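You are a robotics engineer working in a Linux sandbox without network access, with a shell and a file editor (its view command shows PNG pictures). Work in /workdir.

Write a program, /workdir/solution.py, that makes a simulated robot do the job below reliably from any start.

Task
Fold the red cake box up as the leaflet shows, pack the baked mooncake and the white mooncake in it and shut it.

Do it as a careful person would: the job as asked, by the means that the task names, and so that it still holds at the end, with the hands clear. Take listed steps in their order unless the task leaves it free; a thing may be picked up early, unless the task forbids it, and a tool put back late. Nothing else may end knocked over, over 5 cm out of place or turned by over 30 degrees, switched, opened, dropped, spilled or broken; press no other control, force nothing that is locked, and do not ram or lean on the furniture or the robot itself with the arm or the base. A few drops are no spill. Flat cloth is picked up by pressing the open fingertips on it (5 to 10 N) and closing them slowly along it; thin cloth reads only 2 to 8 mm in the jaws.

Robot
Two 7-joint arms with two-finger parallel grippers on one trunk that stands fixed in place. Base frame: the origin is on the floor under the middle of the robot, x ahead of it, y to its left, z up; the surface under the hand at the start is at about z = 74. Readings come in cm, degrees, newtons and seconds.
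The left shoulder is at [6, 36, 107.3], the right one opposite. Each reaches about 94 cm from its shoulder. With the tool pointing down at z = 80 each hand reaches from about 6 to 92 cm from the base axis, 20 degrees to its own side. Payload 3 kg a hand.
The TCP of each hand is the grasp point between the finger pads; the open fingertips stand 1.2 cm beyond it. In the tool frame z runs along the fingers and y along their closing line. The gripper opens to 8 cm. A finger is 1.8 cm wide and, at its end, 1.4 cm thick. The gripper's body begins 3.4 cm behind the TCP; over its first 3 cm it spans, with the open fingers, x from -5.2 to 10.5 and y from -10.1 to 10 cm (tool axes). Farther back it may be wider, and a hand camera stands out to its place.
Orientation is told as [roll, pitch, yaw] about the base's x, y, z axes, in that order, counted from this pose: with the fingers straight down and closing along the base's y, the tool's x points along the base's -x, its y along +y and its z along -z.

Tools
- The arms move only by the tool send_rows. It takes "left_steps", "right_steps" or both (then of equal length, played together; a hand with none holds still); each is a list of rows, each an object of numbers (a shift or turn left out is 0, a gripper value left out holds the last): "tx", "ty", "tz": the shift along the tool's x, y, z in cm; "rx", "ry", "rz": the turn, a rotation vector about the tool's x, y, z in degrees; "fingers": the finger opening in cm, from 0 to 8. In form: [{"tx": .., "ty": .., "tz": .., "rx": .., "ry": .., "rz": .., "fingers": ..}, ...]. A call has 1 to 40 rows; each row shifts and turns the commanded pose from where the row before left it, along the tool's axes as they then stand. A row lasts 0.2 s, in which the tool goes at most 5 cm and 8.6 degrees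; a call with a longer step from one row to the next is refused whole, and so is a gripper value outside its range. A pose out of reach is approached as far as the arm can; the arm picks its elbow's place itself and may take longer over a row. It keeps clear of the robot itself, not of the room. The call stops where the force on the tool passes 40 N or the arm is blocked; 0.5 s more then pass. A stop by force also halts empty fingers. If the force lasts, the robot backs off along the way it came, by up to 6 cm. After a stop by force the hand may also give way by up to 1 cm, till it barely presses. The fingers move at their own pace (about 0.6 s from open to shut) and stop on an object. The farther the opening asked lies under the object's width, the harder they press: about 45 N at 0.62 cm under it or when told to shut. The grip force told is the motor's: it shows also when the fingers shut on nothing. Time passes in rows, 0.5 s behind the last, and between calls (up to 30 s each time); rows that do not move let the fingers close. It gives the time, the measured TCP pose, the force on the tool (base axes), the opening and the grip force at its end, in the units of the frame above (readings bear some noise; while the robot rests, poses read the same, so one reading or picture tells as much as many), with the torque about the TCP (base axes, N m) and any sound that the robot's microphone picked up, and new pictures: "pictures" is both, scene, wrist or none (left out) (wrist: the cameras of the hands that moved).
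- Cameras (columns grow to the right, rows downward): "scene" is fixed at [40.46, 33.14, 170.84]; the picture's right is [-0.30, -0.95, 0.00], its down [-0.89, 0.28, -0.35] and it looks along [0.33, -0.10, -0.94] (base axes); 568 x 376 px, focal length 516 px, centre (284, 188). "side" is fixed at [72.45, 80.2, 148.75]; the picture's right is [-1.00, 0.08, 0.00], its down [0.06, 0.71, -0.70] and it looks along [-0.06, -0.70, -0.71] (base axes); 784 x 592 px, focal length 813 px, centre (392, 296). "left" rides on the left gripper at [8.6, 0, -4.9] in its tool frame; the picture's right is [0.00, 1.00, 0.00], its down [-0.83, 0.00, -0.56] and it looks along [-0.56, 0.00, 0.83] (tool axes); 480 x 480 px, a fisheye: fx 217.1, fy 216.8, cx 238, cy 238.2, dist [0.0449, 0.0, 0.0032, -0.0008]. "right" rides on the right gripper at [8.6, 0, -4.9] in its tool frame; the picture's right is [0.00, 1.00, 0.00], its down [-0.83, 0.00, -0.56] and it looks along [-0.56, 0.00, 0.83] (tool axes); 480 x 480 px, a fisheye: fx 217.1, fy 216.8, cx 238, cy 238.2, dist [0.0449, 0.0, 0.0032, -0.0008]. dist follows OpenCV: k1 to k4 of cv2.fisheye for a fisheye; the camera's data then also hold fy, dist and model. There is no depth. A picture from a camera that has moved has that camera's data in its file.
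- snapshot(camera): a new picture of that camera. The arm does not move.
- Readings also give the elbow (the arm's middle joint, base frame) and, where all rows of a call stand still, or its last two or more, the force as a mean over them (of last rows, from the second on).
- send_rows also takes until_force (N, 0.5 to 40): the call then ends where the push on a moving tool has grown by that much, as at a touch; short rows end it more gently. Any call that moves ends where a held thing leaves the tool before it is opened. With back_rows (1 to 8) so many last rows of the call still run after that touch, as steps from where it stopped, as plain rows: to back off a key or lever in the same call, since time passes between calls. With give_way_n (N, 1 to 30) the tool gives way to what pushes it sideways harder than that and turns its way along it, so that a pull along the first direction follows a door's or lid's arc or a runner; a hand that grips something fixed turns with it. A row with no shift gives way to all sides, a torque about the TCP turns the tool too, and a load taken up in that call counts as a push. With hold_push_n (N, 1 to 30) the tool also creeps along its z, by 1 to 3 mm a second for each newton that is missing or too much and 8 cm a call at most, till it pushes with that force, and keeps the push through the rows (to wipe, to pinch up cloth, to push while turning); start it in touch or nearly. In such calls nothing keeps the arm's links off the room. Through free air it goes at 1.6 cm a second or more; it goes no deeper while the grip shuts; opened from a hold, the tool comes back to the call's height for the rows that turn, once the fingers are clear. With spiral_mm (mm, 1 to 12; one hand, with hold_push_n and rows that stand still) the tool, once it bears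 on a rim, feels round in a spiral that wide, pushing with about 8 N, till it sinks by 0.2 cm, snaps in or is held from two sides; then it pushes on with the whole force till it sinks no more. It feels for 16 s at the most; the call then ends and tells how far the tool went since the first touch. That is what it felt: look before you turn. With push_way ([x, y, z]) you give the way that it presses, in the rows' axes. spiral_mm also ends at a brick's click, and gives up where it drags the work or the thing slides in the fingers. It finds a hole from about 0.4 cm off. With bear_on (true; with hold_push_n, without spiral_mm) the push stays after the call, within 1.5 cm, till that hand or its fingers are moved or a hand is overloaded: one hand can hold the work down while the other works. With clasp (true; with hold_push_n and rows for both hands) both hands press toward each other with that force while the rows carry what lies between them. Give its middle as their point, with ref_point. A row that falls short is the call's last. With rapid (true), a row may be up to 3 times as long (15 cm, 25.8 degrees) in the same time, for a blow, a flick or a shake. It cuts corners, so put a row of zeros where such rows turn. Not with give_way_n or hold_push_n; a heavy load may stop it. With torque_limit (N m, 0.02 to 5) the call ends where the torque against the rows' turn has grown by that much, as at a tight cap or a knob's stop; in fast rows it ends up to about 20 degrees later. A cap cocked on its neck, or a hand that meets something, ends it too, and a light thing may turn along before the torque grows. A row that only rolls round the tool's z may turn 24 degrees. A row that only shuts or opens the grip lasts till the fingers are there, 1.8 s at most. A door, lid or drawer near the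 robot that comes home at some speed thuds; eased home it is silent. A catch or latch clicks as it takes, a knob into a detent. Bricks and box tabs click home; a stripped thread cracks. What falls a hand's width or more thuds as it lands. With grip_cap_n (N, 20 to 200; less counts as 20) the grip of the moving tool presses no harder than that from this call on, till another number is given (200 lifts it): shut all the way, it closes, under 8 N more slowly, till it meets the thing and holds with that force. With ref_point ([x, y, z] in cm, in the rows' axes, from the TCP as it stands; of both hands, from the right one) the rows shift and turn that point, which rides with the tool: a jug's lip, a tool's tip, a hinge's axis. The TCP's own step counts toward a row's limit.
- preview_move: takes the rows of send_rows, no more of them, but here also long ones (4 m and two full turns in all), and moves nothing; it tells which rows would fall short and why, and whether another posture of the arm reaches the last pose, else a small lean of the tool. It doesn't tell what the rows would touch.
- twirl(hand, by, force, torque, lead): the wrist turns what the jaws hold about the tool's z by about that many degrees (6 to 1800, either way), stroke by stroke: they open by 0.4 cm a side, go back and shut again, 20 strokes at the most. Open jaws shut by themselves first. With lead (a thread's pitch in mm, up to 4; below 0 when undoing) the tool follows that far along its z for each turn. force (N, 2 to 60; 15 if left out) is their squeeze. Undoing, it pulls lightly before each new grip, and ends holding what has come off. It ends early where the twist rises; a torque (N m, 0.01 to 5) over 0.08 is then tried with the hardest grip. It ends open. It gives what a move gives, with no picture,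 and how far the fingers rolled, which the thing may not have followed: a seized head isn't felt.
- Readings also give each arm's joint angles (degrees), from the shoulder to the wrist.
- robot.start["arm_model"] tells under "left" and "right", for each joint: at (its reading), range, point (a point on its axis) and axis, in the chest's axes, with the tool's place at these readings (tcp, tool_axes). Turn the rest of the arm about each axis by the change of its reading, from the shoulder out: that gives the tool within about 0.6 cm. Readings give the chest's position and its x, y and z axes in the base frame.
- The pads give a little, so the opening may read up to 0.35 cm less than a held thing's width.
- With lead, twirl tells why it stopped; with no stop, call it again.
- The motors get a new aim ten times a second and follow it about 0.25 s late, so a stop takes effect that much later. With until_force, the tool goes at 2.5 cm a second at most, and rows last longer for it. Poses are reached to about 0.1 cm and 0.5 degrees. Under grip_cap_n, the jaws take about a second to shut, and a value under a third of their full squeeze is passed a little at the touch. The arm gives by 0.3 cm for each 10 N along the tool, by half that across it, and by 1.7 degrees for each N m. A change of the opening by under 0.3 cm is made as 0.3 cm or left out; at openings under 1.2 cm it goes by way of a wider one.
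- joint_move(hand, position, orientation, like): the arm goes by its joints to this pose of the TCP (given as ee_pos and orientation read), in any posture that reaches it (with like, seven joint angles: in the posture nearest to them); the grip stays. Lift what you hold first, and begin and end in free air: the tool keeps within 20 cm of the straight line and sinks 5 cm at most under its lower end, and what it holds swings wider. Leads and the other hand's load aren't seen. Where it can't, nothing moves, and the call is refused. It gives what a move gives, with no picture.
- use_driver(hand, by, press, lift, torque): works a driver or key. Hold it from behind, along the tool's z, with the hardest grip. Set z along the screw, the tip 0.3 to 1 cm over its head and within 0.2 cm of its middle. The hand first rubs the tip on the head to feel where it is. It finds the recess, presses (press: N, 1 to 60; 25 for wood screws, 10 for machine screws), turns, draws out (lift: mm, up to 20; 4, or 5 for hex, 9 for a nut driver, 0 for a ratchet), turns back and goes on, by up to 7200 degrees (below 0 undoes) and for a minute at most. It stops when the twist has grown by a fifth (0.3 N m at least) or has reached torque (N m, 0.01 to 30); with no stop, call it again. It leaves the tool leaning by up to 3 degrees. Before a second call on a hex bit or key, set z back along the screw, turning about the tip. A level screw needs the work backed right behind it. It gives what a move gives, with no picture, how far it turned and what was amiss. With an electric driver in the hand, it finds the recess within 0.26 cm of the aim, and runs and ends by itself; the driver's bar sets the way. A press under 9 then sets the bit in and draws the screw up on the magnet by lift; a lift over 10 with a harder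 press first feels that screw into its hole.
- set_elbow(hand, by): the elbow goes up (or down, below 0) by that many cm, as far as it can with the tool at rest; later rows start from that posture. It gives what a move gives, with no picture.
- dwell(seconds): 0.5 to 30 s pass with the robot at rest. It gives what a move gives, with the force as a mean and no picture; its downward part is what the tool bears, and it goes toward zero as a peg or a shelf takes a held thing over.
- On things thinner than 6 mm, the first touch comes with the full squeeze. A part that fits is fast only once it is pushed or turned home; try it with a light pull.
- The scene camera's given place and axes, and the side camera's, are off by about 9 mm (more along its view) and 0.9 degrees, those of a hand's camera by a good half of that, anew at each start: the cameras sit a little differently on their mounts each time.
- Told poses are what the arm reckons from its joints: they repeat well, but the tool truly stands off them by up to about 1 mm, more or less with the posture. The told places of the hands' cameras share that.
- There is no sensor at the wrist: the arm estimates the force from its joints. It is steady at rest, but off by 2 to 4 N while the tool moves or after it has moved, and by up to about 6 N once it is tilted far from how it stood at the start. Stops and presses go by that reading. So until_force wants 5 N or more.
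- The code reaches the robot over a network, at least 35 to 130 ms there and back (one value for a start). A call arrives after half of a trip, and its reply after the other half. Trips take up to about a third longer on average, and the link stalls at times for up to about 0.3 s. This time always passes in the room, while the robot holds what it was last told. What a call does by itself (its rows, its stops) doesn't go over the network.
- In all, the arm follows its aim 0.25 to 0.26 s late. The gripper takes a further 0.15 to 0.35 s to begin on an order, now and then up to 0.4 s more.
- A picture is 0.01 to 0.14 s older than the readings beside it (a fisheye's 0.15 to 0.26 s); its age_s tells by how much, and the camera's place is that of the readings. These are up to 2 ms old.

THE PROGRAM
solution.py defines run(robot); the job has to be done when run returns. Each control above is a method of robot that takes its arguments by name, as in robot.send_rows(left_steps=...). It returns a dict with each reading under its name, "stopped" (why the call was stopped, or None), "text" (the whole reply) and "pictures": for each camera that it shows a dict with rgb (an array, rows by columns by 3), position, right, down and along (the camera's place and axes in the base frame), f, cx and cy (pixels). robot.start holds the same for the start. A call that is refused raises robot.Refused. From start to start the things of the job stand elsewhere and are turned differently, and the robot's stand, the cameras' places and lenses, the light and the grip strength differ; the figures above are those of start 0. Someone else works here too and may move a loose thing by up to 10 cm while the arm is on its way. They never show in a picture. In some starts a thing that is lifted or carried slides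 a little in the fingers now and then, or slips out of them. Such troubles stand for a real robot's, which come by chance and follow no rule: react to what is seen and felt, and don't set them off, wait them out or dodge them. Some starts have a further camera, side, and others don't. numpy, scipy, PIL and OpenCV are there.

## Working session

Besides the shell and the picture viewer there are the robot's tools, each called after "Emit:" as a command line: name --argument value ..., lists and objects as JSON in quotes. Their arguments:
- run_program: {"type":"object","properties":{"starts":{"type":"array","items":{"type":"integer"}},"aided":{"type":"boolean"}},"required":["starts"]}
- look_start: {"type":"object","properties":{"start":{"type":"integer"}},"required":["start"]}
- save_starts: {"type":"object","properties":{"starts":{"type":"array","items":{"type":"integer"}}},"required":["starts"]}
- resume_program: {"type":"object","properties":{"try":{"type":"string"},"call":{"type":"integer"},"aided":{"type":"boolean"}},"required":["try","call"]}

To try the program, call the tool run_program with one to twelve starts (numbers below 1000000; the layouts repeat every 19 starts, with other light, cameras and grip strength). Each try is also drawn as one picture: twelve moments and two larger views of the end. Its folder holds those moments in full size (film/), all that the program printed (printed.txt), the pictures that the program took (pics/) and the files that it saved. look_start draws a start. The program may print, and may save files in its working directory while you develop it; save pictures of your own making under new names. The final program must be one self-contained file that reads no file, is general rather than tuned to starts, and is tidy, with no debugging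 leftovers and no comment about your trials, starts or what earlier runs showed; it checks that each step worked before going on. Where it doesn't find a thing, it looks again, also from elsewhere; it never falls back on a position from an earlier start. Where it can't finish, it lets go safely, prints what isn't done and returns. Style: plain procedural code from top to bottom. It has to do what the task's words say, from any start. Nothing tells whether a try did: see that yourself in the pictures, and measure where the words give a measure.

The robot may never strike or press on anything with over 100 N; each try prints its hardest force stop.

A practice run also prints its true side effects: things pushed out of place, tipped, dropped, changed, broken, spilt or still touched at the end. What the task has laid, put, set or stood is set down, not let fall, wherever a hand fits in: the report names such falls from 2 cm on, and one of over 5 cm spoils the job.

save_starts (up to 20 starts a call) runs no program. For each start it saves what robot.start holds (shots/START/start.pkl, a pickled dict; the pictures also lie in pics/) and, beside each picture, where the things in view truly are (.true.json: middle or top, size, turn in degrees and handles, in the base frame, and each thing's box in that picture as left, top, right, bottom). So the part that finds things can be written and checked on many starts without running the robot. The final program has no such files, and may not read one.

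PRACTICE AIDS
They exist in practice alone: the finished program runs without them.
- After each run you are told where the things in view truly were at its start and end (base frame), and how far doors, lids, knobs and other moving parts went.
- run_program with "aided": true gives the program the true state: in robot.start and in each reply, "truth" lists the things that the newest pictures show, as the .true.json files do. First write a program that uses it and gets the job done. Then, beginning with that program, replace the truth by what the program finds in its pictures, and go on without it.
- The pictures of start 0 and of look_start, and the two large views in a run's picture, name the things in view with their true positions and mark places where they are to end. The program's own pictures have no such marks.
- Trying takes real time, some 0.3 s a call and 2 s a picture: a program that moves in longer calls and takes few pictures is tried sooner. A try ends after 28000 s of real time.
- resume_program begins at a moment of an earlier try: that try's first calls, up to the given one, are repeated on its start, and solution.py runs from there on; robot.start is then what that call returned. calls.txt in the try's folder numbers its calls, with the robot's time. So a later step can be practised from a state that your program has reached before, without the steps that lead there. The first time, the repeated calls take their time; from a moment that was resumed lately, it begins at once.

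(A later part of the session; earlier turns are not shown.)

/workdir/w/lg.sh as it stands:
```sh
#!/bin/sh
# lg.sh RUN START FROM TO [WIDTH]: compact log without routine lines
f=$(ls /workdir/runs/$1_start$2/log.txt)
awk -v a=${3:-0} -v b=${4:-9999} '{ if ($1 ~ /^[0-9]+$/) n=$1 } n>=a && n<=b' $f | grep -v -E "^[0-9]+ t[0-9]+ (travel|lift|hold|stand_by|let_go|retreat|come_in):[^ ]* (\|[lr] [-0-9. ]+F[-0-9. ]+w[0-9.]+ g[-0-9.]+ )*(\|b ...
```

```bash
cd /workdir; for s in 2 8 12 15 14 6 0 18; do echo "== $s"; awk '/STEP 6/{f=1} /STEP 7/{f=0} f' runs/048_start$s/log.txt | grep -E "==|!!" | sed -E 's/look cpu [0-9.]+ //' | cut -c1-230; done
```

```text
== 2
  == err 0.05 -0.17 yaw 0.0 at 52.7 10.0 -90  | true bw=4 fw=90 iw=97 lbe=77 lf=45 lfe=90 llw=89 ls=91 rbe=78 rfe=90 rlw=86 rs=91 wt=82 | share 0.81
  == err 0.07 -0.09 yaw 0.3 at 52.7 10.1 -90 back=26 | true bw=36 fw=90 iw=97 lbe=87 lf=45 lfe=90 llw=89 ls=90 rbe=87 rfe=90 rlw=86 rs=90 wt=82 | share 0.78
  !! TROUBLE the back wall has not come up
  == err 0.04 -0.10 yaw 0.2 at 52.6 10.1 -90 back=19 lid=28 flap=27 | true bw=36 fw=90 iw=97 lbe=87 lf=45 lfe=90 llw=89 ls=90 rbe=87 rfe=90 rlw=86 rs=90 wt=82 | share 0.72
== 8
  == err -0.15 -0.08 yaw -0.8 at 52.6 4.8 -91  | true bw=2 fw=90 iw=97 lbe=76 lf=44 lfe=90 llw=90 ls=91 rbe=76 rfe=90 rlw=88 rs=90 wt=82 | share 0.81
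  == err -0.06 -0.13 yaw -0.9 at 52.7 4.9 -91 back=25 | true bw=36 fw=90 iw=97 lbe=88 lf=44 lfe=90 llw=90 ls=89 rbe=86 rfe=90 rlw=88 rs=90 wt=82 | share 0.76
  !! TROUBLE the back wall has not come up
  == err -0.10 -0.12 yaw -0.9 at 52.7 4.9 -91 back=31 lid=7 flap=43 | true bw=36 fw=90 iw=97 lbe=88 lf=44 lfe=90 llw=90 ls=89 rbe=86 rfe=90 rlw=88 rs=90 wt=82 | share 0.75
== 12
  == err 0.05 0.17 yaw 0.5 at 52.5 24.7 -44  | true fw=90 iw=98 lbe=73 lf=44 lfe=90 llw=90 ls=89 rbe=73 rfe=90 rlw=85 rs=90 wt=81 | share 0.77
  == err -0.03 0.07 yaw 0.3 at 52.6 24.7 -45 back=26 | true bw=34 fw=90 iw=98 lbe=86 lf=44 lfe=90 llw=90 ls=89 rbe=87 rfe=90 rlw=85 rs=90 wt=82 | share 0.77
  !! TROUBLE the back wall has not come up
  == err -0.01 0.05 yaw 0.5 at 52.6 24.7 -45 back=34 lid=-0 flap=41 | true bw=34 fw=90 iw=98 lbe=86 lf=44 lfe=90 llw=90 ls=89 rbe=87 rfe=90 rlw=85 rs=90 wt=82 | share 0.73
== 15
  == err -0.18 -0.06 yaw -0.5 at 52.6 -4.8 -90  | true fw=90 iw=98 lbe=78 lf=45 lfe=90 llw=90 ls=91 rbe=78 rfe=90 rlw=86 rs=91 wt=81 | share 0.8
  == err -0.17 -0.12 yaw -0.4 at 52.7 -4.7 -90 back=25 | true bw=36 fw=90 iw=98 lbe=88 lf=45 lfe=90 llw=90 ls=89 rbe=86 rfe=90 rlw=86 rs=91 wt=81 | share 0.82
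  !! TROUBLE the back wall has not come up
  == err -0.19 -0.12 yaw -0.3 at 52.7 -4.7 -90 back=31 lid=8 flap=27 | true bw=36 fw=90 iw=98 lbe=88 lf=45 lfe=90 llw=90 ls=89 rbe=86 rfe=90 rlw=86 rs=91 wt=81 | share 0.79
== 14
  == err -0.15 0.01 yaw -0.0 at 52.5 -14.8 -91  | true fw=89 iw=93 lbe=76 lf=44 lfe=90 llw=90 ls=91 rbe=76 rfe=90 rlw=86 rs=90 wt=86 | share 0.81
  == err -0.17 -0.03 yaw 0.0 at 52.6 -14.8 -91 back=28 | true bw=36 fw=89 iw=93 lbe=88 lf=44 lfe=90 llw=90 ls=89 rbe=86 rfe=90 rlw=86 rs=90 wt=86 | share 0.82
== 6
  == err 0.13 0.12 yaw -0.2 at 53.1 5.4 -89  | true fw=90 iw=98 lbe=78 lf=43 lfe=90 llw=88 ls=91 rbe=77 rfe=90 rlw=90 rs=91 wt=81 | share 0.8
  == err 0.15 0.14 yaw 0.8 at 53.2 5.4 -89 back=28 | true bw=36 fw=90 iw=98 lbe=87 lf=43 lfe=90 llw=88 ls=90 rbe=87 rfe=90 rlw=90 rs=89 wt=81 | share 0.79
== 0
  == err -0.09 0.04 yaw -0.6 at 52.5 24.4 -46  | true bw=3 fw=90 iw=98 lbe=72 lf=42 lfe=90 llw=90 ls=89 rbe=75 rfe=90 rlw=86 rs=91 wt=82 | share 0.65
  == err -0.11 0.04 yaw -0.5 at 52.0 24.3 -41 back=34 | true bw=3 fw=89 iw=96 lbe=89 lf=42 lfe=90 llw=90 ls=89 rbe=89 rfe=90 rlw=86 rs=89 wt=83 | share 0.6
== 18
  == err 0.05 -0.01 yaw 0.3 at 52.6 5.1 -90  | true bw=3 fw=90 iw=98 lbe=77 lf=45 lfe=90 llw=88 ls=91 rbe=77 rfe=90 rlw=89 rs=91 wt=82 | share 0.81
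  == err 0.10 0.03 yaw 0.4 at 52.7 5.1 -90 back=28 | true bw=35 fw=90 iw=98 lbe=87 lf=45 lfe=90 llw=88 ls=90 rbe=87 rfe=90 rlw=89 rs=90 wt=82 | share 0.74
```

```bash
cd /workdir; sh w/lg.sh 048 0 410 432 250; echo; sh w/lg.sh 048 15 450 470 250
```

```text
418 t982 travel:508 |l -25.45 0.03 -2.47 F -3 0 -0 w5.90 g0.0 |r 7.75 -0.03 5.66 F 4 -1 12 w7.99 g0.1 l=-3 lf=36 
419 t985 come_in:814 |l -16.82 -0.01 -2.59 F -8 -1 -1 w5.90 g0.1 |r 7.85 -0.10 5.67 F 8 1 10 w7.99 g0.1 |box 52.3 24.1 y-41 t1 bw=90 l=-122 lf=101 lfe=90 
420 t988 tuck:1240<shut |l -12.59 0.26 4.89 F -1 -0 2 w5.90 g0.0 |r 4.87 0.04 5.19 F 2 1 3 w7.99 g0.0 |box 54.0 22.3 y-41 t69 bw=30 iw=95 l=-140 lf=95 lfe=90 wt=84 
421 t990 tuck:1241<shut |l -11.85 0.35 4.90 F -1 -0 4 w5.90 g0.1 |r 4.45 0.14 5.17 F 3 2 1 w7.99 g0.0 |box 54.3 21.9 y-41 t81 bw=6 lf=110 
422 t992 tuck:1242<shut |l -11.69 0.15 3.33 F -3 -1 12 w5.90 g0.1 |r 4.11 0.07 5.13 F 5 2 -0 w7.99 g0.0 |box 54.7 21.7 y-42 t91 bw=-24 l=-133 lfe=91 
423 t995 tuck:1243<shut |l -13.78 0.35 2.94 F -0 -1 3 w5.90 g0.1 |r 5.44 -0.01 8.67 F 2 2 1 w7.99 g0.0 |box 56.3 20.2 y-41 t107 bw=-88 l=-76 lf=111 
424 t996 tuck:1244<shut |l -17.90 0.22 2.84 F -2 -0 1 w5.90 g0.0 |r -1.69 0.27 11.72 F 4 3 1 w7.99 g0.0 |box 59.2 17.4 y-42 t60 bw=-8 l=-106 lbe=58 rbe=53 
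425 t1002 tuck:1245<shut |l -15.41 0.15 2.60 F -17 3 -8 w5.90 g0.2 |r 0.53 0.30 10.08 F 22 -1 18 w7.99 g0.0 |box 57.0 19.6 y-42 t59 bw=14 iw=96 l=-134 lbe=73 lf=115 rbe=72 wt=82 
426 t1004 tuck:1250<shut |l -16.03 0.22 2.88 F -4 2 -0 w5.90 g0.1 |r 0.33 -0.07 10.25 F 6 -1 6 w7.99 g0.0 |box 57.7 19.3 y-41 t58 bw=12 iw=98 l=-129 lbe=71 lf=113 wt=82 stopped in row 3 (right hand): the force on the tool passed its limit at 42 N
     joints ('left', [-110, -34, 131, 146, 63, 28, -75], [45.8, 30.0, 76.9]) ('right', [7, 79, 66, 64, -44, 69, -81], [57.9, 19.0, 84.2])
  !! TROUBLE stopped in row 3 (right hand): the force on the tool passed its limit at 42 N
427 t1005 retreat:560 |l -16.06 0.22 2.85 F -5 2 -1 w5.90 g0.1 |r 0.31 -0.09 10.25 F 7 0 5 w7.99 g0.0 |box 57.8 19.3 y-41 t58  
428 t1008 retreat:563 |l -20.61 0.15 15.05 F 1 -0 -0 w5.90 g0.1 |r 0.95 -0.06 10.12 F 0 1 2 w7.99 g0.0 |box 57.2 19.9 y-42 t61 bw=-1 l=-81 lbe=77 lf=74 rbe=73 
430 t1012 retreat:563 |l -20.65 0.08 15.01 F 1 -0 0 w5.90 g0.1 |box 57.3 19.9 y-42 t62 bw=-4 lbe=71 rbe=70 
431 t1014 retreat:565 |box 54.4 22.4 y-42 t1 l=-80 lfe=90 
432 t1016 straighten:484<retreat  

460 t1049 tuck:1240<shut |l -9.67 -0.05 4.92 F -1 1 0 w6.01 g0.1 |r 7.79 -0.10 5.68 F 3 0 15 w7.98 g0.7 bw=90 l=5 lbe=90 rbe=90 
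461 t1050 tuck:1241<shut |l -8.47 0.00 5.01 F -2 -0 1 w6.01 g0.1 |r 7.80 -0.09 5.68 F 4 -1 16 w7.98 g0.2 bw=90 l=27 
462 t1053 tuck:1242<shut |l -7.74 0.20 4.50 F -12 -6 30 w6.01 g0.0 |r 7.80 -0.09 5.67 F 3 2 13 w7.98 g0.6 l=42 lbe=100 rbe=101 rlw=80 
463 t1056 tuck:1243<shut |l -7.85 0.29 4.38 F -11 -6 29 w6.01 g0.1 |r 11.45 -0.28 8.70 F 1 1 -0 w7.98 g0.1 |box 52.9 -4.7 y-90 t0 lbe=107 rbe=107 rlw=77 
464 t1057 tuck:1244<shut |l -7.85 0.30 4.37 F -10 -5 29 w6.01 g0.1 |r 8.32 -0.28 11.74 F 0 1 -2 w7.98 g0.1 rbe=108 
465 t1062 tuck:1245<shut |l -7.83 0.30 4.37 F -10 -5 28 w6.01 g0.1 |r 6.12 -0.26 9.03 F -0 2 0 w7.98 g0.0 rlw=76 
466 t1063 tuck:1250<shut |l -8.59 0.09 4.01 F -3 5 7 w6.01 g0.2 |r 5.68 -0.28 8.64 F 1 -2 1 w7.98 g0.2 |box 53.0 -5.4 y-90 t0 lbe=103 lf=51 rbe=103 stopped in row 3 (left hand): the force on the tool passed its limit at 43 N
     joints ('left', [58, 36, -21, 120, 23, 29, -71], [53.1, 3.2, 78.0]) ('right', [34, 21, -6, 132, 57, 26, -113], [52.7, -11.1, 82.6])
  !! TROUBLE stopped in row 3 (left hand): the force on the tool passed its limit at 43 N
467 t1065 retreat:560 |l -8.79 0.23 4.33 F -2 0 0 w6.01 g0.1 |r 5.27 -0.26 8.69 F 0 1 3 w7.98 g0.1 |box 53.0 -5.6 y-90 t0 lbe=90 lf=56 rbe=90 
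468 t1069 retreat:563 |l -14.76 0.32 16.39 F -0 -1 -0 w6.01 g0.0 |r 5.28 -0.27 8.68 F -0 1 2 w7.98 g0.0 l=40 lf=57 rs=89 
470 t1073 retreat:563 |l -14.76 0.31 16.38 F -1 -1 -1 w6.01 g0.1 |r 12.19 -0.36 20.51 F -3 2 1 w7.98 g0.0 bw=50 l=21 lbe=88 lf=46 rbe=86 
```

```bash
cd /workdir; sh w/lg.sh 048 0 321 365 230; echo; sh w/lg.sh 048 2 305 345 230
```

```text
326 t767 grip_side:755 |l -0.12 9.60 3.19 F 2 -1 2 w3.60 g0.0  
327 t770 grip_side:756 |l -0.05 9.23 3.18 F 2 -1 2 w0.29 g45.0 |box 64.3 13.0 y-45 t19 rs=89 
328 t772 grip_side:759 |l 0.01 8.63 3.39 F 1 0 2 w0.29 g45.1 |box 63.9 12.7 y-45 t1 rs=91 
329 t775 slide:771 |l -0.00 8.60 3.41 F 1 -0 0 w0.29 g44.7 |box 52.6 24.4 y-45 t1  
334 t786 straighten:484  
  == look cpu 1.2 err -0.09 0.04 yaw -0.6 at 52.5 24.4 -46  | true bw=3 fw=90 iw=98 lbe=72 lf=42 lfe=90 llw=90 ls=89 rbe=75 rfe=90 rlw=86 rs=91 wt=82 | share 0.65
346 t813 sweep_ear:914<raise_back |l -9.74 5.41 3.69 F 2 -0 0 w0.00 g34.4 |r 6.60 -0.07 6.60 F 1 3 20 w7.99 g0.1 |box 53.1 24.6 y-47 t0 rbe=89 rs=89 wt=82 
347 t814 sweep_ear:915<raise_back |l -9.74 5.43 7.69 F 1 0 0 w0.00 g34.6 |r 6.58 -0.07 6.60 F 1 4 19 w7.99 g0.0  
350 t824 sweep_ear:914<raise_back |l -9.75 -4.70 3.78 F 2 -0 0 w0.00 g34.7 |r 6.89 -0.09 6.51 F 2 1 19 w7.99 g0.4 |box 52.2 24.1 y-40 t0 iw=96 lbe=89 lfe=91 
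351 t825 sweep_ear:915<raise_back |l -9.83 -4.70 7.68 F 2 -1 -0 w0.00 g34.9 |r 6.89 -0.09 6.52 F 4 1 20 w7.99 g0.1  
353 t833 travel:508 |l -29.94 3.46 1.13 F 0 0 1 w5.98 g0.0 |r 6.89 -0.09 6.52 F 2 1 19 w7.99 g0.4 wt=83 
355 t843 raise_back:1058 |l -20.95 2.09 13.46 F -2 -1 2 w5.94 g0.2 |r 6.94 -0.05 6.52 F 2 2 19 w7.99 g0.1 |box 52.2 24.2 y-41 t0 l=2 lf=64 
356 t844 raise_back:1058 |l -23.10 2.18 11.02 F -3 -2 3 w5.94 g0.0 |r 6.86 -0.10 6.51 F 3 0 20 w7.99 g0.3 |box 52.3 24.2 y-41 t0 l=1 lf=65 
357 t846 raise_back:1059 |l -26.04 2.47 15.03 F 2 -1 0 w5.98 g0.1 |r 6.85 -0.10 6.51 F 1 2 19 w7.99 g0.0 lf=42 
358 t847 lift:545<raise_back |l -25.78 2.51 15.04 F 1 0 -1 w5.98 g0.1 |r 6.95 -0.15 6.74 F 1 2 1 w7.99 g0.0 |box 52.1 24.3 y-41 t0 l=0 lfe=90 
363 t856 straighten:484  
  == look cpu 3.5 err -0.11 0.04 yaw -0.5 at 52.0 24.3 -41 back=34 | true bw=3 fw=89 iw=96 lbe=89 lf=42 lfe=90 llw=90 ls=89 rbe=89 rfe=90 rlw=86 rs=89 wt=83 | share 0.6
#### STEP 7 packing the baked mooncake after call 365

  == look cpu 1.1 err 0.05 -0.17 yaw 0.0 at 52.7 10.0 -90  | true bw=4 fw=90 iw=97 lbe=77 lf=45 lfe=90 llw=89 ls=91 rbe=78 rfe=90 rlw=86 rs=91 wt=82 | share 0.81
319 t734 sweep_ear:914<raise_back |l -9.02 5.42 3.70 F 2 0 0 w0.00 g26.7 |r 6.91 0.21 6.47 F 2 -3 19 w8.01 g0.2 rbe=87 rs=90 
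320 t735 sweep_ear:915<raise_back |l -9.10 5.41 7.70 F 1 1 -1 w0.00 g26.2 |r 6.91 0.21 6.47 F 2 -3 19 w8.01 g0.6  
323 t745 sweep_ear:914<raise_back |l -9.14 -5.31 3.71 F 2 2 0 w0.00 g26.6 |r 6.93 0.22 6.48 F 1 -3 18 w8.01 g0.1 lbe=87 
324 t746 sweep_ear:915<raise_back |l -9.15 -5.37 7.72 F 2 2 -2 w0.00 g26.2 |r 6.90 0.22 6.48 F 1 -0 18 w8.01 g0.0  
328 t763 raise_back:1058 |l -20.81 0.09 13.36 F 2 -0 -1 w5.96 g0.0 |r 6.92 0.24 6.48 F 3 -1 18 w8.01 g0.2 l=1 
329 t764 raise_back:1058 |l -22.87 0.05 10.99 F 3 0 -2 w5.96 g0.1 |r 6.92 0.24 6.48 F 3 -1 18 w8.01 g0.2  
330 t766 raise_back:1059 |l -25.91 0.10 14.91 F 2 2 -1 w5.96 g0.1 |r 6.92 0.24 6.48 F -0 1 15 w8.01 g0.5  
335 t773 travel:501 bw=36 
  == look cpu 3.3 err 0.07 -0.09 yaw 0.3 at 52.7 10.1 -90 back=26 | true bw=36 fw=90 iw=97 lbe=87 lf=45 lfe=90 llw=89 ls=90 rbe=87 rfe=90 rlw=86 rs=90 wt=82 | share 0.78
  !! TROUBLE the back wall has not come up
341 t782 straighten:484<retreat  
343 t785 straighten:484<retreat  
```

```bash
cd /workdir; for s in 2 14 6 8 15 12; do echo "== $s"; awk '/STEP 9/{f=1} f' runs/048_start$s/log.txt | grep -E "tuck:|shut:|==|!!" | head -16 | sed -E 's/look cpu [0-9.]+ //; s/<shut//; s/ w[0-9.]+ g[0-9.]+//g' | cut -c1-200; done
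```

```text
== 2
408 t934 tuck:1240 |l -9.69 0.04 5.04 F -1 2 0 |r 7.61 0.19 5.77 F 2 -2 14 bw=90 l=5 lbe=90 rbe=90 
409 t935 tuck:1241 |l -8.53 0.04 5.13 F -2 -1 1 |r 7.62 0.19 5.77 F 3 -1 14 l=27 
410 t938 tuck:1242 |l -7.87 0.09 3.22 F -3 0 7 |r 7.63 0.20 5.75 F 3 -1 13 l=60 rlw=87 
411 t940 tuck:1243 |l -7.95 0.09 3.13 F -1 2 4 |r 11.41 0.16 8.68 F 0 0 0 |box 52.6 10.1 y-90 t0 l=61 
412 t942 tuck:1244 |l -7.94 0.09 3.14 F -0 2 4 |r 8.24 0.13 11.72 F -1 2 0  
413 t948 tuck:1245 |l -7.90 0.05 3.09 F -3 2 1 |r 6.27 0.20 9.14 F 5 1 0 |box 52.6 10.2 y-90 t0 l=63 lf=102 
414 t949 tuck:1250 |l -7.89 0.03 3.12 F -5 1 6 |r 6.45 0.21 8.26 F 3 -0 -0 l=65 lf=105 
415 t950 tuck:1250 |l -8.02 0.05 2.73 F -4 2 9 |r 6.43 0.11 7.45 F 4 0 -1 |box 52.6 10.1 y-90 t0 l=69 lf=108 
416 t952 tuck:1250 |l -8.10 0.06 2.30 F -6 1 10 |r 6.41 0.11 6.69 F 4 0 1 |box 52.6 10.0 y-90 t0 l=74 lf=109 
417 t953 tuck:1250 |l -8.12 0.08 1.89 F -5 4 10 |r 6.78 0.15 6.67 F 5 -1 1 l=79 lf=103 
418 t953 tuck:1250 |l -8.11 0.08 1.89 F -5 2 12 |r 6.92 0.16 6.74 F 5 -2 1 lf=97 
419 t956 tuck:1253 |l -8.17 0.00 1.89 F -1 2 10 |r 4.78 0.06 9.79 F -1 -0 0 |box 52.6 9.8 y-90 t0  
420 t959 shut:1265 |l -8.16 -0.02 1.85 F 1 3 10 |r 4.78 0.11 6.40 F -0 2 3 l=91 lf=90 
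421 t962 shut:1266 |l -8.16 0.08 1.85 F 1 3 10 |r 7.75 0.24 13.42 F -0 -0 -1 |box 52.5 9.8 y-90 t0  
422 t965 shut:1268 |l -16.03 -0.03 11.47 F 2 2 -0 |r 7.75 0.26 13.39 F 1 -1 -1 bw=87 l=94 lf=86 
  == err 0.36 -0.10 yaw 0.2 at 52.9 9.7 -90 back=120 lid=63 flap=110 | true bw=87 fw=89 iw=97 l=94 lbe=89 lf=86 lfe=90 llw=89 ls=90 rbe=89 rfe=90 rlw=88 rs=90 wt=82 | share 0.77
== 14
405 t920 tuck:1240 |l -9.66 -0.04 4.92 F -1 0 0 |r 7.72 0.01 5.75 F 0 0 12 |box 52.8 -14.7 y-91 t0 bw=90 l=5 lbe=90 rbe=90 
406 t922 tuck:1241 |l -8.38 -0.02 5.02 F -1 1 1 |r 7.73 0.01 5.74 F 0 1 12 bw=90 l=28 
407 t924 tuck:1242 |l -7.83 0.03 3.15 F -5 2 4 |r 7.73 0.02 5.74 F 0 1 11 l=60 rlw=88 
408 t927 tuck:1243 |l -7.93 0.08 3.00 F -1 3 2 |r 11.38 -0.04 8.66 F -2 1 0 |box 52.7 -14.9 y-91 t0 l=62 
409 t929 tuck:1244 |l -7.93 0.06 2.97 F -1 3 1 |r 8.21 0.02 11.66 F -2 1 0  
410 t934 tuck:1245 |l -8.09 0.10 2.94 F -5 1 1 |r 6.16 0.07 9.06 F 4 2 1 bw=89 l=64 lf=104 
411 t937 tuck:1250 |l -8.00 0.14 3.24 F -1 0 2 |r 6.07 -0.00 8.22 F 0 2 0 |box 52.7 -15.1 y-91 t0 bw=90 l=63 lf=112 
412 t938 tuck:1250 |l -8.18 -0.01 2.77 F 0 2 4 |r 6.18 -0.01 7.36 F 2 1 0 bw=89 l=69 
413 t939 tuck:1250 |l -8.14 -0.02 2.31 F -2 1 6 |r 6.39 0.04 6.76 F 4 1 -0 |box 52.7 -15.0 y-91 t0 l=74 
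414 t940 tuck:1250 |l -8.30 -0.01 1.95 F -4 -0 6 |r 6.69 0.04 6.67 F 4 1 -1 bw=88 l=80 lf=104 
415 t941 tuck:1250 |l -8.18 0.01 1.88 F -5 -0 11 |r 6.85 0.02 6.72 F 4 1 -0 bw=90 lf=103 
416 t944 tuck:1253 |l -8.19 0.02 1.85 F -1 0 9 |r 4.80 -0.04 9.73 F 0 1 -1 |box 52.7 -15.1 y-91 t0 bw=90 l=80 lf=97 
417 t947 shut:1265 |l -8.19 0.02 1.81 F -2 1 11 |r 4.83 -0.03 6.34 F -2 2 1 l=91 lf=90 
418 t950 shut:1266 |l -8.18 0.02 1.81 F -2 1 10 |r 7.81 -0.06 13.35 F -1 0 -0  
419 t953 shut:1268 |l -16.22 -0.12 11.26 F -1 1 -0 |r 7.82 -0.04 13.36 F -1 0 0 bw=87 lf=88 
  == err -0.01 -0.02 yaw -0.4 at 52.7 -15.1 -91 back=99 lid=79 flap=82 | true bw=87 fw=89 iw=93 l=91 lbe=89 lf=88 lfe=90 llw=90 ls=89 rbe=89 rfe=90 rlw=88 rs=90 wt=86 | share 0.87
== 6
400 t921 tuck:1240 |l -9.86 0.27 4.94 F -2 1 0 |r 7.51 0.26 5.90 F 1 -2 15 bw=89 l=5 lbe=90 rbe=90 
401 t922 tuck:1241 |l -8.66 0.27 5.08 F -3 1 3 |r 7.51 0.26 5.89 F 1 -2 15 bw=90 l=25 
402 t925 tuck:1242 |l -7.94 0.29 3.09 F -0 -1 4 |r 7.52 0.26 5.88 F 0 -2 15 l=61 
403 t928 tuck:1243 |l -7.94 0.29 3.03 F -0 -0 4 |r 11.45 0.16 8.63 F -4 -1 1  
404 t929 tuck:1244 |l -7.93 0.29 3.04 F 0 -1 4 |r 8.17 0.08 11.78 F 0 -1 1  
405 t936 tuck:1245 |l -7.99 0.18 2.98 F -3 -1 2 |r 6.24 0.13 9.16 F 2 -1 1 |box 53.2 5.4 y-89 t0 bw=89 l=64 lf=101 
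406 t937 tuck:1250 |l -7.99 0.19 3.06 F -5 -0 5 |r 6.26 0.10 8.25 F 2 -2 2 |box 53.2 5.3 y-89 t0 bw=90 l=65 lf=107 
407 t938 tuck:1250 |l -8.04 0.19 2.70 F -3 1 8 |r 6.36 0.04 7.44 F 2 -2 1 l=69 lf=109 
408 t940 tuck:1250 |l -8.08 0.20 2.33 F -4 1 9 |r 6.57 0.14 6.71 F 2 -2 2 |box 53.1 5.3 y-89 t0 l=74 lf=106 
409 t940 tuck:1250 |l -8.23 0.19 1.90 F -3 -1 8 |r 6.88 0.20 6.73 F 1 -1 -1 bw=90 l=80 lf=96 
410 t941 tuck:1250 |l -8.14 0.18 1.89 F -4 -3 15 |r 6.94 0.21 6.76 F 0 -0 -0 bw=90 l=80 lf=97 
411 t944 tuck:1253 |l -8.13 0.15 1.89 F -1 -1 14 |r 4.91 0.01 9.86 F -1 -2 0 |box 53.2 5.2 y-89 t0  
412 t947 shut:1265 |l -8.11 0.15 1.84 F 0 1 10 |r 4.89 0.06 6.41 F -1 -2 3 l=91 lf=89 
413 t950 shut:1266 |l -8.11 0.14 1.84 F -0 1 9 |r 7.95 0.02 13.38 F -3 -1 0  
414 t953 shut:1268 |l -16.10 0.05 11.43 F 2 0 0 |r 7.93 0.03 13.37 F -2 -1 0 bw=90 lf=88 
  == err 0.09 0.09 yaw 0.0 at 53.3 5.3 -89 back=114 lid=98 flap=82 | true bw=90 fw=90 iw=98 l=92 lbe=90 lf=88 lfe=90 llw=88 ls=90 rbe=90 rfe=90 rlw=90 rs=89 wt=81 | share 0.75
== 8
442 t995 tuck:1240 |l -9.72 0.00 4.86 F -1 -2 -1 |r 7.72 -0.18 5.70 F -1 -1 13 bw=90 l=5 lbe=90 rbe=90 
443 t996 tuck:1241 |l -8.52 0.00 4.99 F -2 1 -1 |r 7.73 -0.18 5.70 F -0 -2 14 bw=90 l=27 
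444 t999 tuck:1242 |l -7.82 0.03 3.08 F -1 -4 5 |r 7.73 -0.18 5.69 F -0 -2 13 l=62 
445 t1001 tuck:1243 |l -7.87 -0.15 2.98 F 1 -2 2 |r 11.47 -0.15 8.71 F -4 1 -0 |box 52.9 4.9 y-91 t0  
446 t1003 tuck:1244 |l -7.85 -0.06 2.96 F 2 -3 2 |r 8.26 -0.01 11.75 F -3 1 -1 |box 52.8 4.9 y-91 t0 l=63 
447 t1010 tuck:1245 |l -8.03 -0.06 2.87 F -3 -4 -1 |r 6.25 0.02 9.13 F 1 1 0 bw=88 l=66 lf=100 
448 t1011 tuck:1250 |l -8.05 -0.08 3.08 F -3 -4 1 |r 6.28 -0.05 8.27 F 2 0 1 |box 52.8 4.8 y-91 t0 bw=90 lf=106 
449 t1012 tuck:1250 |l -8.02 0.04 2.79 F -1 -3 5 |r 6.33 0.07 7.50 F 0 1 -1 l=68 lf=109 
450 t1013 tuck:1250 |l -8.12 -0.06 2.27 F -2 -2 6 |r 6.49 -0.06 6.76 F 1 1 0 l=74 
451 t1014 tuck:1250 |l -8.08 -0.14 1.93 F -4 -3 6 |r 6.97 0.00 6.79 F 4 -1 0 |box 52.8 4.9 y-91 t0 l=79 lf=99 
452 t1015 tuck:1250 |l -8.16 -0.14 1.91 F -5 -8 11 |r 6.91 -0.05 6.81 F 3 0 -0 |box 52.8 4.8 y-91 t0 lf=97 
453 t1018 tuck:1253 |l -8.07 -0.08 1.91 F -1 -6 9 |r 5.03 -0.06 9.77 F -2 0 -2  
454 t1020 shut:1265 |l -8.16 -0.07 1.87 F -1 -4 9 |r 4.83 -0.07 6.37 F -3 0 0 |box 52.8 4.7 y-91 t0 l=90 lf=90 
455 t1023 shut:1266 |l -8.15 -0.06 1.87 F -2 -4 9 |r 7.93 -0.02 13.41 F -2 1 -1  
456 t1026 shut:1268 |l -15.95 -0.15 11.39 F 1 -1 -2 |r 7.89 -0.01 13.39 F -2 1 -1 l=91 lf=89 
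  == err -0.21 -0.06 yaw 0.0 at 52.6 4.6 -91 back=100 lid=-259 flap=-73 | true bw=90 fw=90 iw=97 l=91 lbe=90 lf=89 lfe=90 llw=90 ls=89 rbe=90 rfe=90 rlw=88 rs=90 wt=82 | share 0.83
== 15
460 t1049 tuck:1240 |l -9.67 -0.05 4.92 F -1 1 0 |r 7.79 -0.10 5.68 F 3 0 15 bw=90 l=5 lbe=90 rbe=90 
461 t1050 tuck:1241 |l -8.47 0.00 5.01 F -2 -0 1 |r 7.80 -0.09 5.68 F 4 -1 16 bw=90 l=27 
462 t1053 tuck:1242 |l -7.74 0.20 4.50 F -12 -6 30 |r 7.80 -0.09 5.67 F 3 2 13 l=42 lbe=100 rbe=101 rlw=80 
463 t1056 tuck:1243 |l -7.85 0.29 4.38 F -11 -6 29 |r 11.45 -0.28 8.70 F 1 1 -0 |box 52.9 -4.7 y-90 t0 lbe=107 rbe=107 rlw=77 
464 t1057 tuck:1244 |l -7.85 0.30 4.37 F -10 -5 29 |r 8.32 -0.28 11.74 F 0 1 -2 rbe=108 
465 t1062 tuck:1245 |l -7.83 0.30 4.37 F -10 -5 28 |r 6.12 -0.26 9.03 F -0 2 0 rlw=76 
466 t1063 tuck:1250 |l -8.59 0.09 4.01 F -3 5 7 |r 5.68 -0.28 8.64 F 1 -2 1 |box 53.0 -5.4 y-90 t0 lbe=103 lf=51 rbe=103 stopped in row 3 (left hand): the force on the tool passed its limit at 43 N (t
  !! TROUBLE stopped in row 3 (left hand): the force on the tool passed its limit at 43 N (the readings are from after the stop); the commanded pose is now the measured one
  == err -0.21 -0.04 yaw -0.1 at 52.8 -5.6 -90 back=61 lid=8 flap=16 | true bw=49 fw=90 iw=98 l=21 lbe=88 lf=46 lfe=90 llw=90 ls=89 rbe=86 rfe=90 rlw=76 rs=89 wt=81 | share 0.59
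  !! TROUBLE stopped in row 1 (left hand): the force on the tool changed by as much as was asked; the commanded pose now lies on the row's line, as far along as the tool got
  == err -0.04 -0.08 yaw -0.0 at 53.1 -5.6 -91 back=38 lid=29 flap=19 | true bw=44 fw=90 iw=98 l=20 lbe=88 lf=46 lfe=90 llw=90 ls=89 rbe=86 rfe=90 rlw=76 rs=89 wt=81 | share 0.79
  !! TROUBLE stopped in row 1 (left hand): the force on the tool changed by as much as was asked; the commanded pose now lies on the row's line, as far along as the tool got
== 12
455 t1062 tuck:1240 |l -12.46 0.24 4.91 F -3 -1 1 |r 4.97 0.29 5.00 F 3 -2 1 |box 54.3 22.7 y-45 t71 bw=26 iw=96 l=-139 lf=96 lfe=90 wt=83 
456 t1063 tuck:1241 |l -11.70 0.21 5.00 F -2 -1 3 |r 4.50 0.27 5.06 F 2 -1 0 |box 54.7 22.3 y-45 t83 bw=5 l=-140 lf=110 
457 t1066 tuck:1242 |l -11.46 0.32 3.41 F -4 -1 10 |r 4.13 0.27 5.00 F 5 0 -0 |box 55.0 22.0 y-45 t91 bw=-21 l=-136 lfe=91 
458 t1068 tuck:1243 |l -11.42 0.29 3.37 F -5 -2 9 |r 7.93 0.28 8.74 F 0 -2 0 bw=-22 
459 t1070 tuck:1244 |l -11.43 0.29 3.37 F -5 -2 9 |r 4.74 0.25 11.76 F -1 -2 0 rbe=85 
460 t1075 tuck:1245 |l -11.26 0.29 3.12 F -15 -3 5 |r 4.38 0.41 9.52 F 16 -2 9 |box 54.6 22.4 y-45 t86 bw=-15 l=-140 lf=111 lfe=90 rs=89 
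461 t1075 tuck:1250 |l -11.30 0.23 3.16 F -14 -3 5 |r 4.37 0.35 9.50 F 17 -6 14 |box 54.7 22.4 y-45 t87  left hand out of reach, approached as far as the arm can: row 1 (row 1: joint 6 at its end (1 i
  !! TROUBLE a hand fell short
  == err 0.60 -0.46 yaw 0.1 at 60.5 18.9 -64 back=15 lid=-31 flap=103 | true bw=4 fw=90 iw=96 l=-74 lbe=52 lf=68 lfe=90 llw=90 ls=89 rbe=60 rfe=90 rlw=84 rs=89 wt=84 | share 0.53
  == err -0.04 0.07 yaw 0.4 at 50.8 26.5 -45  | true bw=-9 fw=89 iw=95 l=-77 lbe=58 lf=68 lfe=90 llw=90 ls=89 rbe=60 rfe=90 rlw=84 rs=91 wt=84 | share 0.64
  == err 0.05 0.12 yaw 0.2 at 52.6 24.7 -45  | true bw=-2 fw=89 iw=95 l=-77 lbe=58 lf=68 lfe=90 llw=90 ls=89 rbe=60 rfe=90 rlw=84 rs=91 wt=84 | share 0.66
524 t1222 tuck:1240 |l -9.77 0.05 4.86 F -2 -1 -0 |r 7.75 0.21 5.73 F 0 1 14 bw=-0 lbe=67 rbe=65 
525 t1223 tuck:1241 |l -8.47 0.06 4.93 F -1 -1 -1 |r 7.76 0.21 5.71 F 2 0 14 lbe=80 rbe=80 
526 t1226 tuck:1242 |l -7.76 0.32 2.90 F 0 -0 0 |r 7.83 0.14 5.69 F 1 1 13 |box 52.5 24.7 y-44 t0 lbe=86 ls=91 rbe=86 
527 t1228 tuck:1243 |l -7.78 0.18 2.95 F 0 -0 0 |r 11.55 0.13 8.72 F 1 -2 -0 |box 52.5 24.7 y-45 t0  
528 t1230 tuck:1244 |l -7.79 0.18 2.94 F 1 -0 0 |r 8.37 0.11 11.83 F -2 -1 0  
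```

```bash
cd /workdir; awk '{ if ($1 ~ /^[0-9]+$/) n=$1 } n>=405 && n<=419' runs/048_start0/log.txt | cut -c1-200; echo; awk '{ if ($1 ~ /^[0-9]+$/) n=$1 } n>=440 && n<=455' runs/048_start12/log.txt | cut -c1-200; echo;  awk '{ if ($1 ~ /^[0-9]+$/) n=$1 } n>=432 && n<=442' runs/048_start8/log.txt | cut -c1-200; ls runs/048_start0 runs/048_start0/film | head -60
```

```text
405 t949 travel:495<overlook<look  
406 t954 travel:501<overlook<look  
407 t956 straighten:484<travel<overlook  
408 t962 travel:501<overlook<look  
  == look cpu 1.3 err -0.20 -0.06 yaw -0.5 at 51.9 24.2 -41  | true bw=30 fw=89 iw=96 lbe=89 lf=42 lfe=90 llw=90 ls=89 rbe=89 rfe=90 rlw=86 rs=89 wt=83 | share 0.66
  cake baked err [-0.24  0.06  0.  ] true [49.7, 22.0, 75.6] tilt 0
  cake white err [ 0.59 -0.58  0.  ] true [54.5, 27.4, 75.6] tilt 0
#### STEP 9 shutting the lid after call 410
411 t964 stand_by:820<tuck<shut  
412 t968 travel:501<hold<tuck |r 7.38 -0.15 9.94 F -1 1 1 w7.99 g0.1  
413 t969 travel:508<hold<tuck |r 7.38 -0.28 6.82 F 0 2 1 w7.99 g0.0  
414 t971 hold:535<tuck<shut |r 7.54 -0.15 5.95 F 2 1 7 w7.99 g0.1  
415 t972 hold:539<tuck<shut |r 7.62 -0.14 5.89 F 3 4 11 w7.99 g0.2  
416 t972 hold:539<tuck<shut |r 7.67 -0.13 5.81 F 3 -0 14 w7.99 g0.6  
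417 t976 travel:501<come_in<tuck |l -25.50 0.07 10.09 F -0 -1 -0 w5.90 g0.0 |r 7.75 -0.03 5.66 F 4 1 12 w7.99 g0.1 |box 52.0 24.3 y-41 t0  
418 t982 travel:508<come_in<tuck |l -25.45 0.03 -2.47 F -3 0 -0 w5.90 g0.0 |r 7.75 -0.03 5.66 F 4 -1 12 w7.99 g0.1 l=-3 lf=36 
419 t985 come_in:814<tuck<shut |l -16.82 -0.01 -2.59 F -8 -1 -1 w5.90 g0.1 |r 7.85 -0.10 5.67 F 8 1 10 w7.99 g0.1 |box 52.3 24.1 y-41 t1 bw=90 l=-122 lf=101 lfe=90 

440 t1025 set_down:1183<pack |l -0.34 3.68 10.42 F -0 -0 -2 w6.23 g0.0  
441 t1026 travel:495<overlook<look  
442 t1031 travel:501<overlook<look  
443 t1036 travel:501<overlook<look  
  == look cpu 1.3 err 0.02 0.11 yaw 0.4 at 52.6 24.7 -45  | true bw=34 fw=90 iw=98 lbe=86 lf=44 lfe=90 llw=90 ls=89 rbe=87 rfe=90 rlw=85 rs=90 wt=82 | share 0.77
  cake baked err [-0.07  0.08  0.  ] true [50.1, 22.5, 75.6] tilt 0
  cake white err [-0.04  0.24  0.  ] true [55.2, 27.6, 75.6] tilt 0
#### STEP 9 shutting the lid after call 445
446 t1039 stand_by:820<tuck<shut  
447 t1042 travel:501<hold<tuck |r 7.37 0.14 10.01 F -0 -2 -0 w8.01 g0.2  
448 t1044 travel:508<hold<tuck |r 7.55 0.16 6.81 F -0 -1 0 w8.01 g0.1  
449 t1045 hold:535<tuck<shut |r 7.62 0.21 5.87 F -0 -1 5 w8.01 g0.0  
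450 t1046 hold:539<tuck<shut |r 7.72 0.27 5.77 F 1 -1 9 w7.98 g0.1  
451 t1046 hold:539<tuck<shut |r 7.74 0.28 5.72 F 2 -1 13 w7.98 g0.0  
452 t1049 travel:501<come_in<tuck |l -25.76 0.05 10.00 F -1 -0 1 w5.98 g0.0 |r 7.82 0.34 5.68 F 2 -3 13 w7.98 g0.0 |box 52.5 24.6 y-45 t0  
453 t1055 travel:508<come_in<tuck |l -25.92 -0.04 -2.82 F -2 -1 2 w5.98 g0.1 |r 7.81 0.35 5.66 F 2 -3 12 w7.98 g0.0 l=-3 lf=42 
454 t1058 come_in:814<tuck<shut |l -16.98 -0.02 -2.85 F -8 -2 0 w5.98 g0.1 |r 7.75 0.35 5.64 F 7 -0 10 w7.98 g0.1 |box 52.9 24.3 y-45 t0 bw=84 l=-110 lf=124 lfe=91 
455 t1062 tuck:1240<shut |l -12.46 0.24 4.91 F -3 -1 1 w5.98 g0.0 |r 4.97 0.29 5.00 F 3 -2 1 w8.01 g0.0 |box 54.3 22.7 y-45 t71 bw=26 iw=96 l=-139 lf=96 lfe=90 wt=83 

433 t971 stand_by:820<tuck<shut  
434 t974 travel:501<hold<tuck |r 7.68 -0.20 9.92 F -2 -1 -1 w8.00 g0.0  
435 t976 travel:508<hold<tuck |r 7.53 -0.20 6.81 F -3 1 -1 w8.00 g0.0  
436 t978 hold:535<tuck<shut |r 7.63 -0.15 5.93 F -4 -2 6 w8.00 g0.0  
437 t978 hold:539<tuck<shut |r 7.72 -0.13 5.83 F -3 -3 11 w8.00 g0.1  
438 t979 hold:539<tuck<shut |r 7.68 -0.12 5.79 F -1 -2 15 w8.00 g0.0  
439 t983 travel:501<come_in<tuck |l -25.36 0.23 10.07 F -0 -2 1 w6.00 g0.1 |r 7.72 -0.20 5.72 F -1 -2 14 w8.00 g0.0 |box 52.9 5.0 y-90 t0  
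440 t988 travel:508<come_in<tuck |l -25.39 0.27 -2.52 F 2 0 2 w6.00 g0.0 |r 7.72 -0.19 5.71 F -0 -2 13 w8.00 g0.0  
441 t991 come_in:814<tuck<shut |l -16.16 0.09 -2.54 F 2 -2 -0 w6.00 g0.1 |r 7.72 -0.19 5.71 F -1 -2 13 w8.00 g0.0  
442 t995 tuck:1240<shut |l -9.72 0.00 4.86 F -1 -2 -1 w6.00 g0.1 |r 7.72 -0.18 5.70 F -1 -1 13 w8.00 g0.0 bw=90 l=5 lbe=90 rbe=90 
runs/048_start0:
calls.txt
film
film.png
log.txt
look_039.pkl
look_054.pkl
look_074.pkl
look_112.pkl
look_130.pkl
look_171.pkl
look_187.pkl
look_220.pkl
look_236.pkl
look_255.pkl
look_288.pkl
look_304.pkl
look_321.pkl
look_337.pkl
look_365.pkl
look_387.pkl
look_410.pkl
look_458.pkl
look_469.pkl
pics
printed.txt
solution.py
state_0.json
state_1.json
state_2.json
state_3.json
state_4.json
state_5.json
state_6.json
state_7.json
state_8.json
state_9.json
texts.txt

runs/048_start0/film:
00_0s.png
01_37s.png
02_77s.png
03_111s.png
04_182s.png
05_256s.png
06_411s.png
07_570s.png
08_708s.png
09_829s.png
10_1023s.png
11_1107s.png
```

```bash
cd /workdir
for s in 15 8 18 0; do echo "== $s"; awk '/STEP 4/{f=1} /STEP 5/{f=0} f' runs/048_start$s/log.txt | grep -E "overfold:|== look|!!" | sed -E 's/look cpu [0-9.]+ //; s/<fold_pair<fold_wings//; s/ w[0-9.]+ g[0-9.]+//g; s/\| true.*(llw=[-0-9]+).*(rlw=[-0-9]+).*/true \1 \2/' | cut -c1-200 | tail -8; done; sh w/lg.sh 048 0 90 98 220
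```

```text
== 15
  == err -0.14 -0.06 yaw -0.6 at 34.0 -5.8 179  | true fw=90 iw=98 lbe=78 lfe=90 ls=91 rbe=78 rfe=90 rlw=27 rs=91 wt=81 | share 0.94
267 t617 overfold:861 |l -18.89 -8.13 2.98 F 0 -4 1 |r -17.97 4.57 1.69 F 6 1 25 |box 34.1 -5.7 y179 t2 llw=129 
268 t621 overfold:862 |l -18.96 -6.88 2.00 F -0 -4 6 |r -17.98 4.57 1.69 F 6 1 25 llw=172 
269 t624 overfold:863 |l -18.96 -10.43 3.03 F -0 1 -0 |r -17.90 4.88 1.69 F 6 1 25 |box 34.1 -5.7 y-180 t2 llw=90 
280 t646 overfold:861 |l -18.01 -4.03 1.57 F 6 -4 25 |r -18.87 8.30 3.04 F -0 6 2 rlw=126 
281 t650 overfold:862 |l -18.02 -4.02 1.57 F 5 -4 24 |r -18.90 7.31 2.01 F 0 10 7 rlw=163 
282 t654 overfold:863 |l -18.02 -4.02 1.57 F 6 -4 25 |r -18.81 10.94 3.21 F -2 -1 -0 rlw=86 
  == err -0.08 0.01 yaw -0.6 at 34.0 -5.7 179 wing+1=92 wing-1=91 true llw=90 rlw=86
== 8
250 t574 overfold:861 |l -18.63 -2.29 1.67 F 1 -2 -1 |r -18.71 10.66 3.23 F -1 -2 -2 |box 33.3 4.9 y-180 t2 rlw=73 stopped in row 19 (left hand): the arm was blocked (hand on something outside); the c
  !! TROUBLE stopped in row 19 (left hand): the arm was blocked (hand on something outside); the commanded pose is now the measured one
  == err -0.11 0.06 yaw -1.0 at 33.1 5.4 181 wing+1=60 wing-1=93 true llw=90 rlw=55
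  == err -0.11 0.03 yaw -0.8 at 33.5 4.0 179  true llw=90 rlw=55
289 t659 overfold:861 |l -18.08 -4.12 1.62 F 8 -3 23 |r -18.81 8.24 3.03 F 0 2 1 rlw=127 
290 t663 overfold:862 |l -18.08 -4.12 1.62 F 8 -3 23 |r -18.89 7.05 1.99 F -2 5 6 rlw=169 
291 t666 overfold:863 |l -18.09 -4.12 1.62 F 8 -2 23 |r -18.81 10.76 3.21 F -0 -3 -0 rlw=88 
  == err -0.03 -0.06 yaw -0.7 at 33.6 3.9 179 wing+1=91 wing-1=92 true llw=90 rlw=88
== 18
  == err 0.13 -0.11 yaw 0.4 at 33.5 4.0 177 wing-1=18 wing+1=26 true llw=16 rlw=24
252 t573 overfold:861 |l -19.06 -8.02 3.03 F 1 -4 2 |r -18.19 4.55 1.72 F 7 4 24 llw=128 
253 t576 overfold:862 |l -19.16 -6.95 2.25 F 4 -2 5 |r -18.20 4.59 1.77 F -0 2 3 llw=161 stopped in row 16 (left hand): the force on the tool passed its limit at 40 N (the readings are from after the 
254 t580 overfold:863 |l -18.97 -10.75 2.74 F 1 3 1 |r -18.18 4.56 1.76 F 0 1 3 llw=88 
266 t602 overfold:861 |l -17.94 -4.29 1.58 F 9 -1 27 |r -19.06 7.95 3.04 F 1 4 1 rlw=129 
267 t606 overfold:862 |l -17.95 -4.30 1.58 F 8 -1 26 |r -19.08 6.78 1.99 F -1 5 6 rlw=172 
268 t610 overfold:863 |l -17.95 -4.30 1.58 F 8 -0 25 |r -19.07 10.60 3.24 F -1 -1 -0 rlw=90 
  == err 0.05 -0.09 yaw 0.3 at 33.7 4.0 177 wing+1=95 wing-1=94 true llw=88 rlw=89
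== 0
  == err -0.15 0.05 yaw -0.1 at 40.0 10.4 -138 wing-1=0 wing+1=30 | true bw=4 fw=90 iw=98 lbe=72 lfe=90 ls=89 rbe=75 rfe=90 rlw=27 rs=91 wt=82 | share 0.76
265 t620 overfold:861 |l -18.95 -8.02 2.91 F -0 -0 5 |r -18.07 4.65 1.70 F 5 -1 24 |box 40.1 10.5 y-138 t4 llw=127 
266 t624 overfold:862 |l -18.92 -7.04 1.92 F 1 -7 10 |r -18.07 4.65 1.70 F 5 -1 24 llw=172 
267 t627 overfold:863 |l -18.95 -10.76 2.98 F -0 1 -0 |r -18.07 4.65 1.70 F 6 -0 25 llw=90 
278 t650 overfold:861 |l -17.91 -4.32 1.58 F 2 -4 27 |r -18.84 8.08 3.04 F -2 2 2 rlw=128 
279 t653 overfold:862 |l -17.91 -4.32 1.58 F 2 -4 26 |r -18.92 7.07 2.06 F 0 6 6 rlw=164 
280 t657 overfold:863 |l -17.91 -4.32 1.58 F 3 -5 28 |r -18.85 10.67 3.18 F 0 -1 1 rlw=86 
  == err -0.19 0.07 yaw -0.3 at 39.9 10.5 -138 wing+1=93 wing-1=96 true llw=90 rlw=86
97 t201 overfold:861 |l 0.06 3.92 1.63 F -2 -3 3 w7.49 g0.1 |r -0.13 -14.69 1.54 F -0 -3 -1 w6.01 g0.1 |box 54.0 23.0 y45 t0  stopped in row 1 (left hand): the force on the tool passed its limit at 40 N
     joints ('left', [52, 32, -30, 138, 73, 19, -89], [51.3, 25.8, 75.6]) ('right', [28, 68, 14, 60, 5, 57, -104], [64.3, 12.5, 75.5])
  !! TROUBLE stopped in row 1 (left hand): the force on the tool passed its limit at 40 N
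```

```bash
cd /workdir; cat w/x2.py; cat w/ft.py; cat w/ed.py
```

```text
def run(robot):
    note(robot.start); r=robot
    S.update(robot=robot, reply=robot.start, table=74.0, mounts={}, cakes={}, packed={}, clicks=0)
    S.update(out=heading(90), along=heading(0), edge=np.inf, folds={name: 0.0 for name in CREASES})
    S['aim'] = {hand: measured(hand) for hand in HANDS}
    S['box'] = {'x': 55.0, 'y': 0.0, 'yaw': 0.0, **S['folds']}
    k=int(abs(D['T']['red cake box']['centre'][0])*10)
    for n,cake in enumerate(CAKES):
        place=np.array(D['T'][cake+' mooncake']['centre']); hand=min(HANDS,key=lambda h: reach(h,place))
        travel({h: rest_pose(h) for h in HANDS}, 35)
        R,lean=reaching(hand,place+GRIP_RISE*Z); p=place+GRIP_RISE*Z-PAD*R[:,2]
        travel({hand:(p-6*R[:,2],R,7.6)},7); attempt({hand:[(p,R)]},step=1)
        def rows(*ws): return r.send_rows(**{hand+'_steps':[{'fingers':w} if w else {'tx':0.0} for w in ws]})
        def s(x): return '%.2f/%.1f%s'%(x[hand+'_grip_width'],x[hand+'_gripper_force'],'S'+x['stopped'][15] if x['stopped'] else '')
        log('==',cake,hand,lean)
        w=(5.0,4.9,5.05,5.32)[(k%2)*2+n] if 0 else ASK[n]
        for rep in range(8):
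            o=''
            for m in 'FNC':
                cap=20 if m=='C' else 200
                r.send_rows(**{hand+'_steps':[{'fingers':w+(0.55 if m=='N' else 2.2)}]*2},grip_cap_n=cap)
                a=r.send_rows(**{hand+'_steps':[{'fingers':w}]*3},grip_cap_n=cap); b=r.dwell(seconds=1.0)
                o+=' %s %s'%(m,s(a))
                if abs(a[hand+'_gripper_force']-b[hand+'_gripper_force'])>1.5: o+='>'+s(b)
            log('%.2f'%w,o)
            if b[hand+'_gripper_force']<(2.5 if n==0 else 0.6): w-=0.15
        rows(*[7]*5); attempt({hand:[(p-6*R[:,2]+3*Z,R)]})
ASK=(5.0,5.3)
import sys,glob,time
exec(open('/workdir/w/lv.py').read().split("if __name__")[0])
from multiprocessing import Pool
def sh(n): return n[0]+n[1] if isinstance(n,str) else ''.join(w[0] for w in n[0].split())+'%+d'%n[1]
def one(f):
    d=get(f); t=time.time(); tr=true_state(d['T'])
    if not d['views']: return ''
    b=dict(d['before'])
    for k in CREASES:
        if abs(b[k])>200: b[k]=tr[k]
    for k in ('top','inner',*EARS,'back','lid'):
        if k not in d['creases'] and tr['front']>80: b[k]=tr[k]+3
    st,share=fit_box(d['views'],rough_fit(d['views'],b,d['creases']),d['creases'])
    _,ts=fit_box(d['views'],tr)
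    return 'cov %.2f (true %.2f, was %.2f) '%(cover(d['views'],st),cover(d['views'],tr),cover(d['views'],d['after']))+'%s sh %.2f (true %.2f) e %.2f %.2f %.1f t%.0f '%(f[14:].replace('start','').replace('look_','').replace('.pkl',''),share,ts,st['x']-tr['x'],st['y']-tr['y'],wrap(st['yaw']-tr['yaw']),time.time()-t)+' '.join('%s%s %.0f/%.0f'%('*' if k in d['creases'] else '',sh(k),st[k],tr[k]) for k in CREASES if abs(st[k]-tr[k])>5)
if __name__=='__main__':
    fs=sorted(sum([glob.glob('/workdir/runs/%s*/look_*.pkl'%a) for a in sys.argv[1:]],[]))
    with Pool(8) as p:
        for o in p.map(one,fs): print(o)
def sub(f,a,b):
    f='/workdir/s/'+f if '/' not in f else f
    s=open(f).read(); assert s.count(a)==1,(f,s.count(a),a); open(f,'w').write(s.replace(a,b))
def between(f,a,b,new):
    f='/workdir/s/'+f; s=open(f).read(); i=s.index(a); j=s.index(b,i) if b else len(s); open(f,'w').write(s[:i]+new+s[j:])
```

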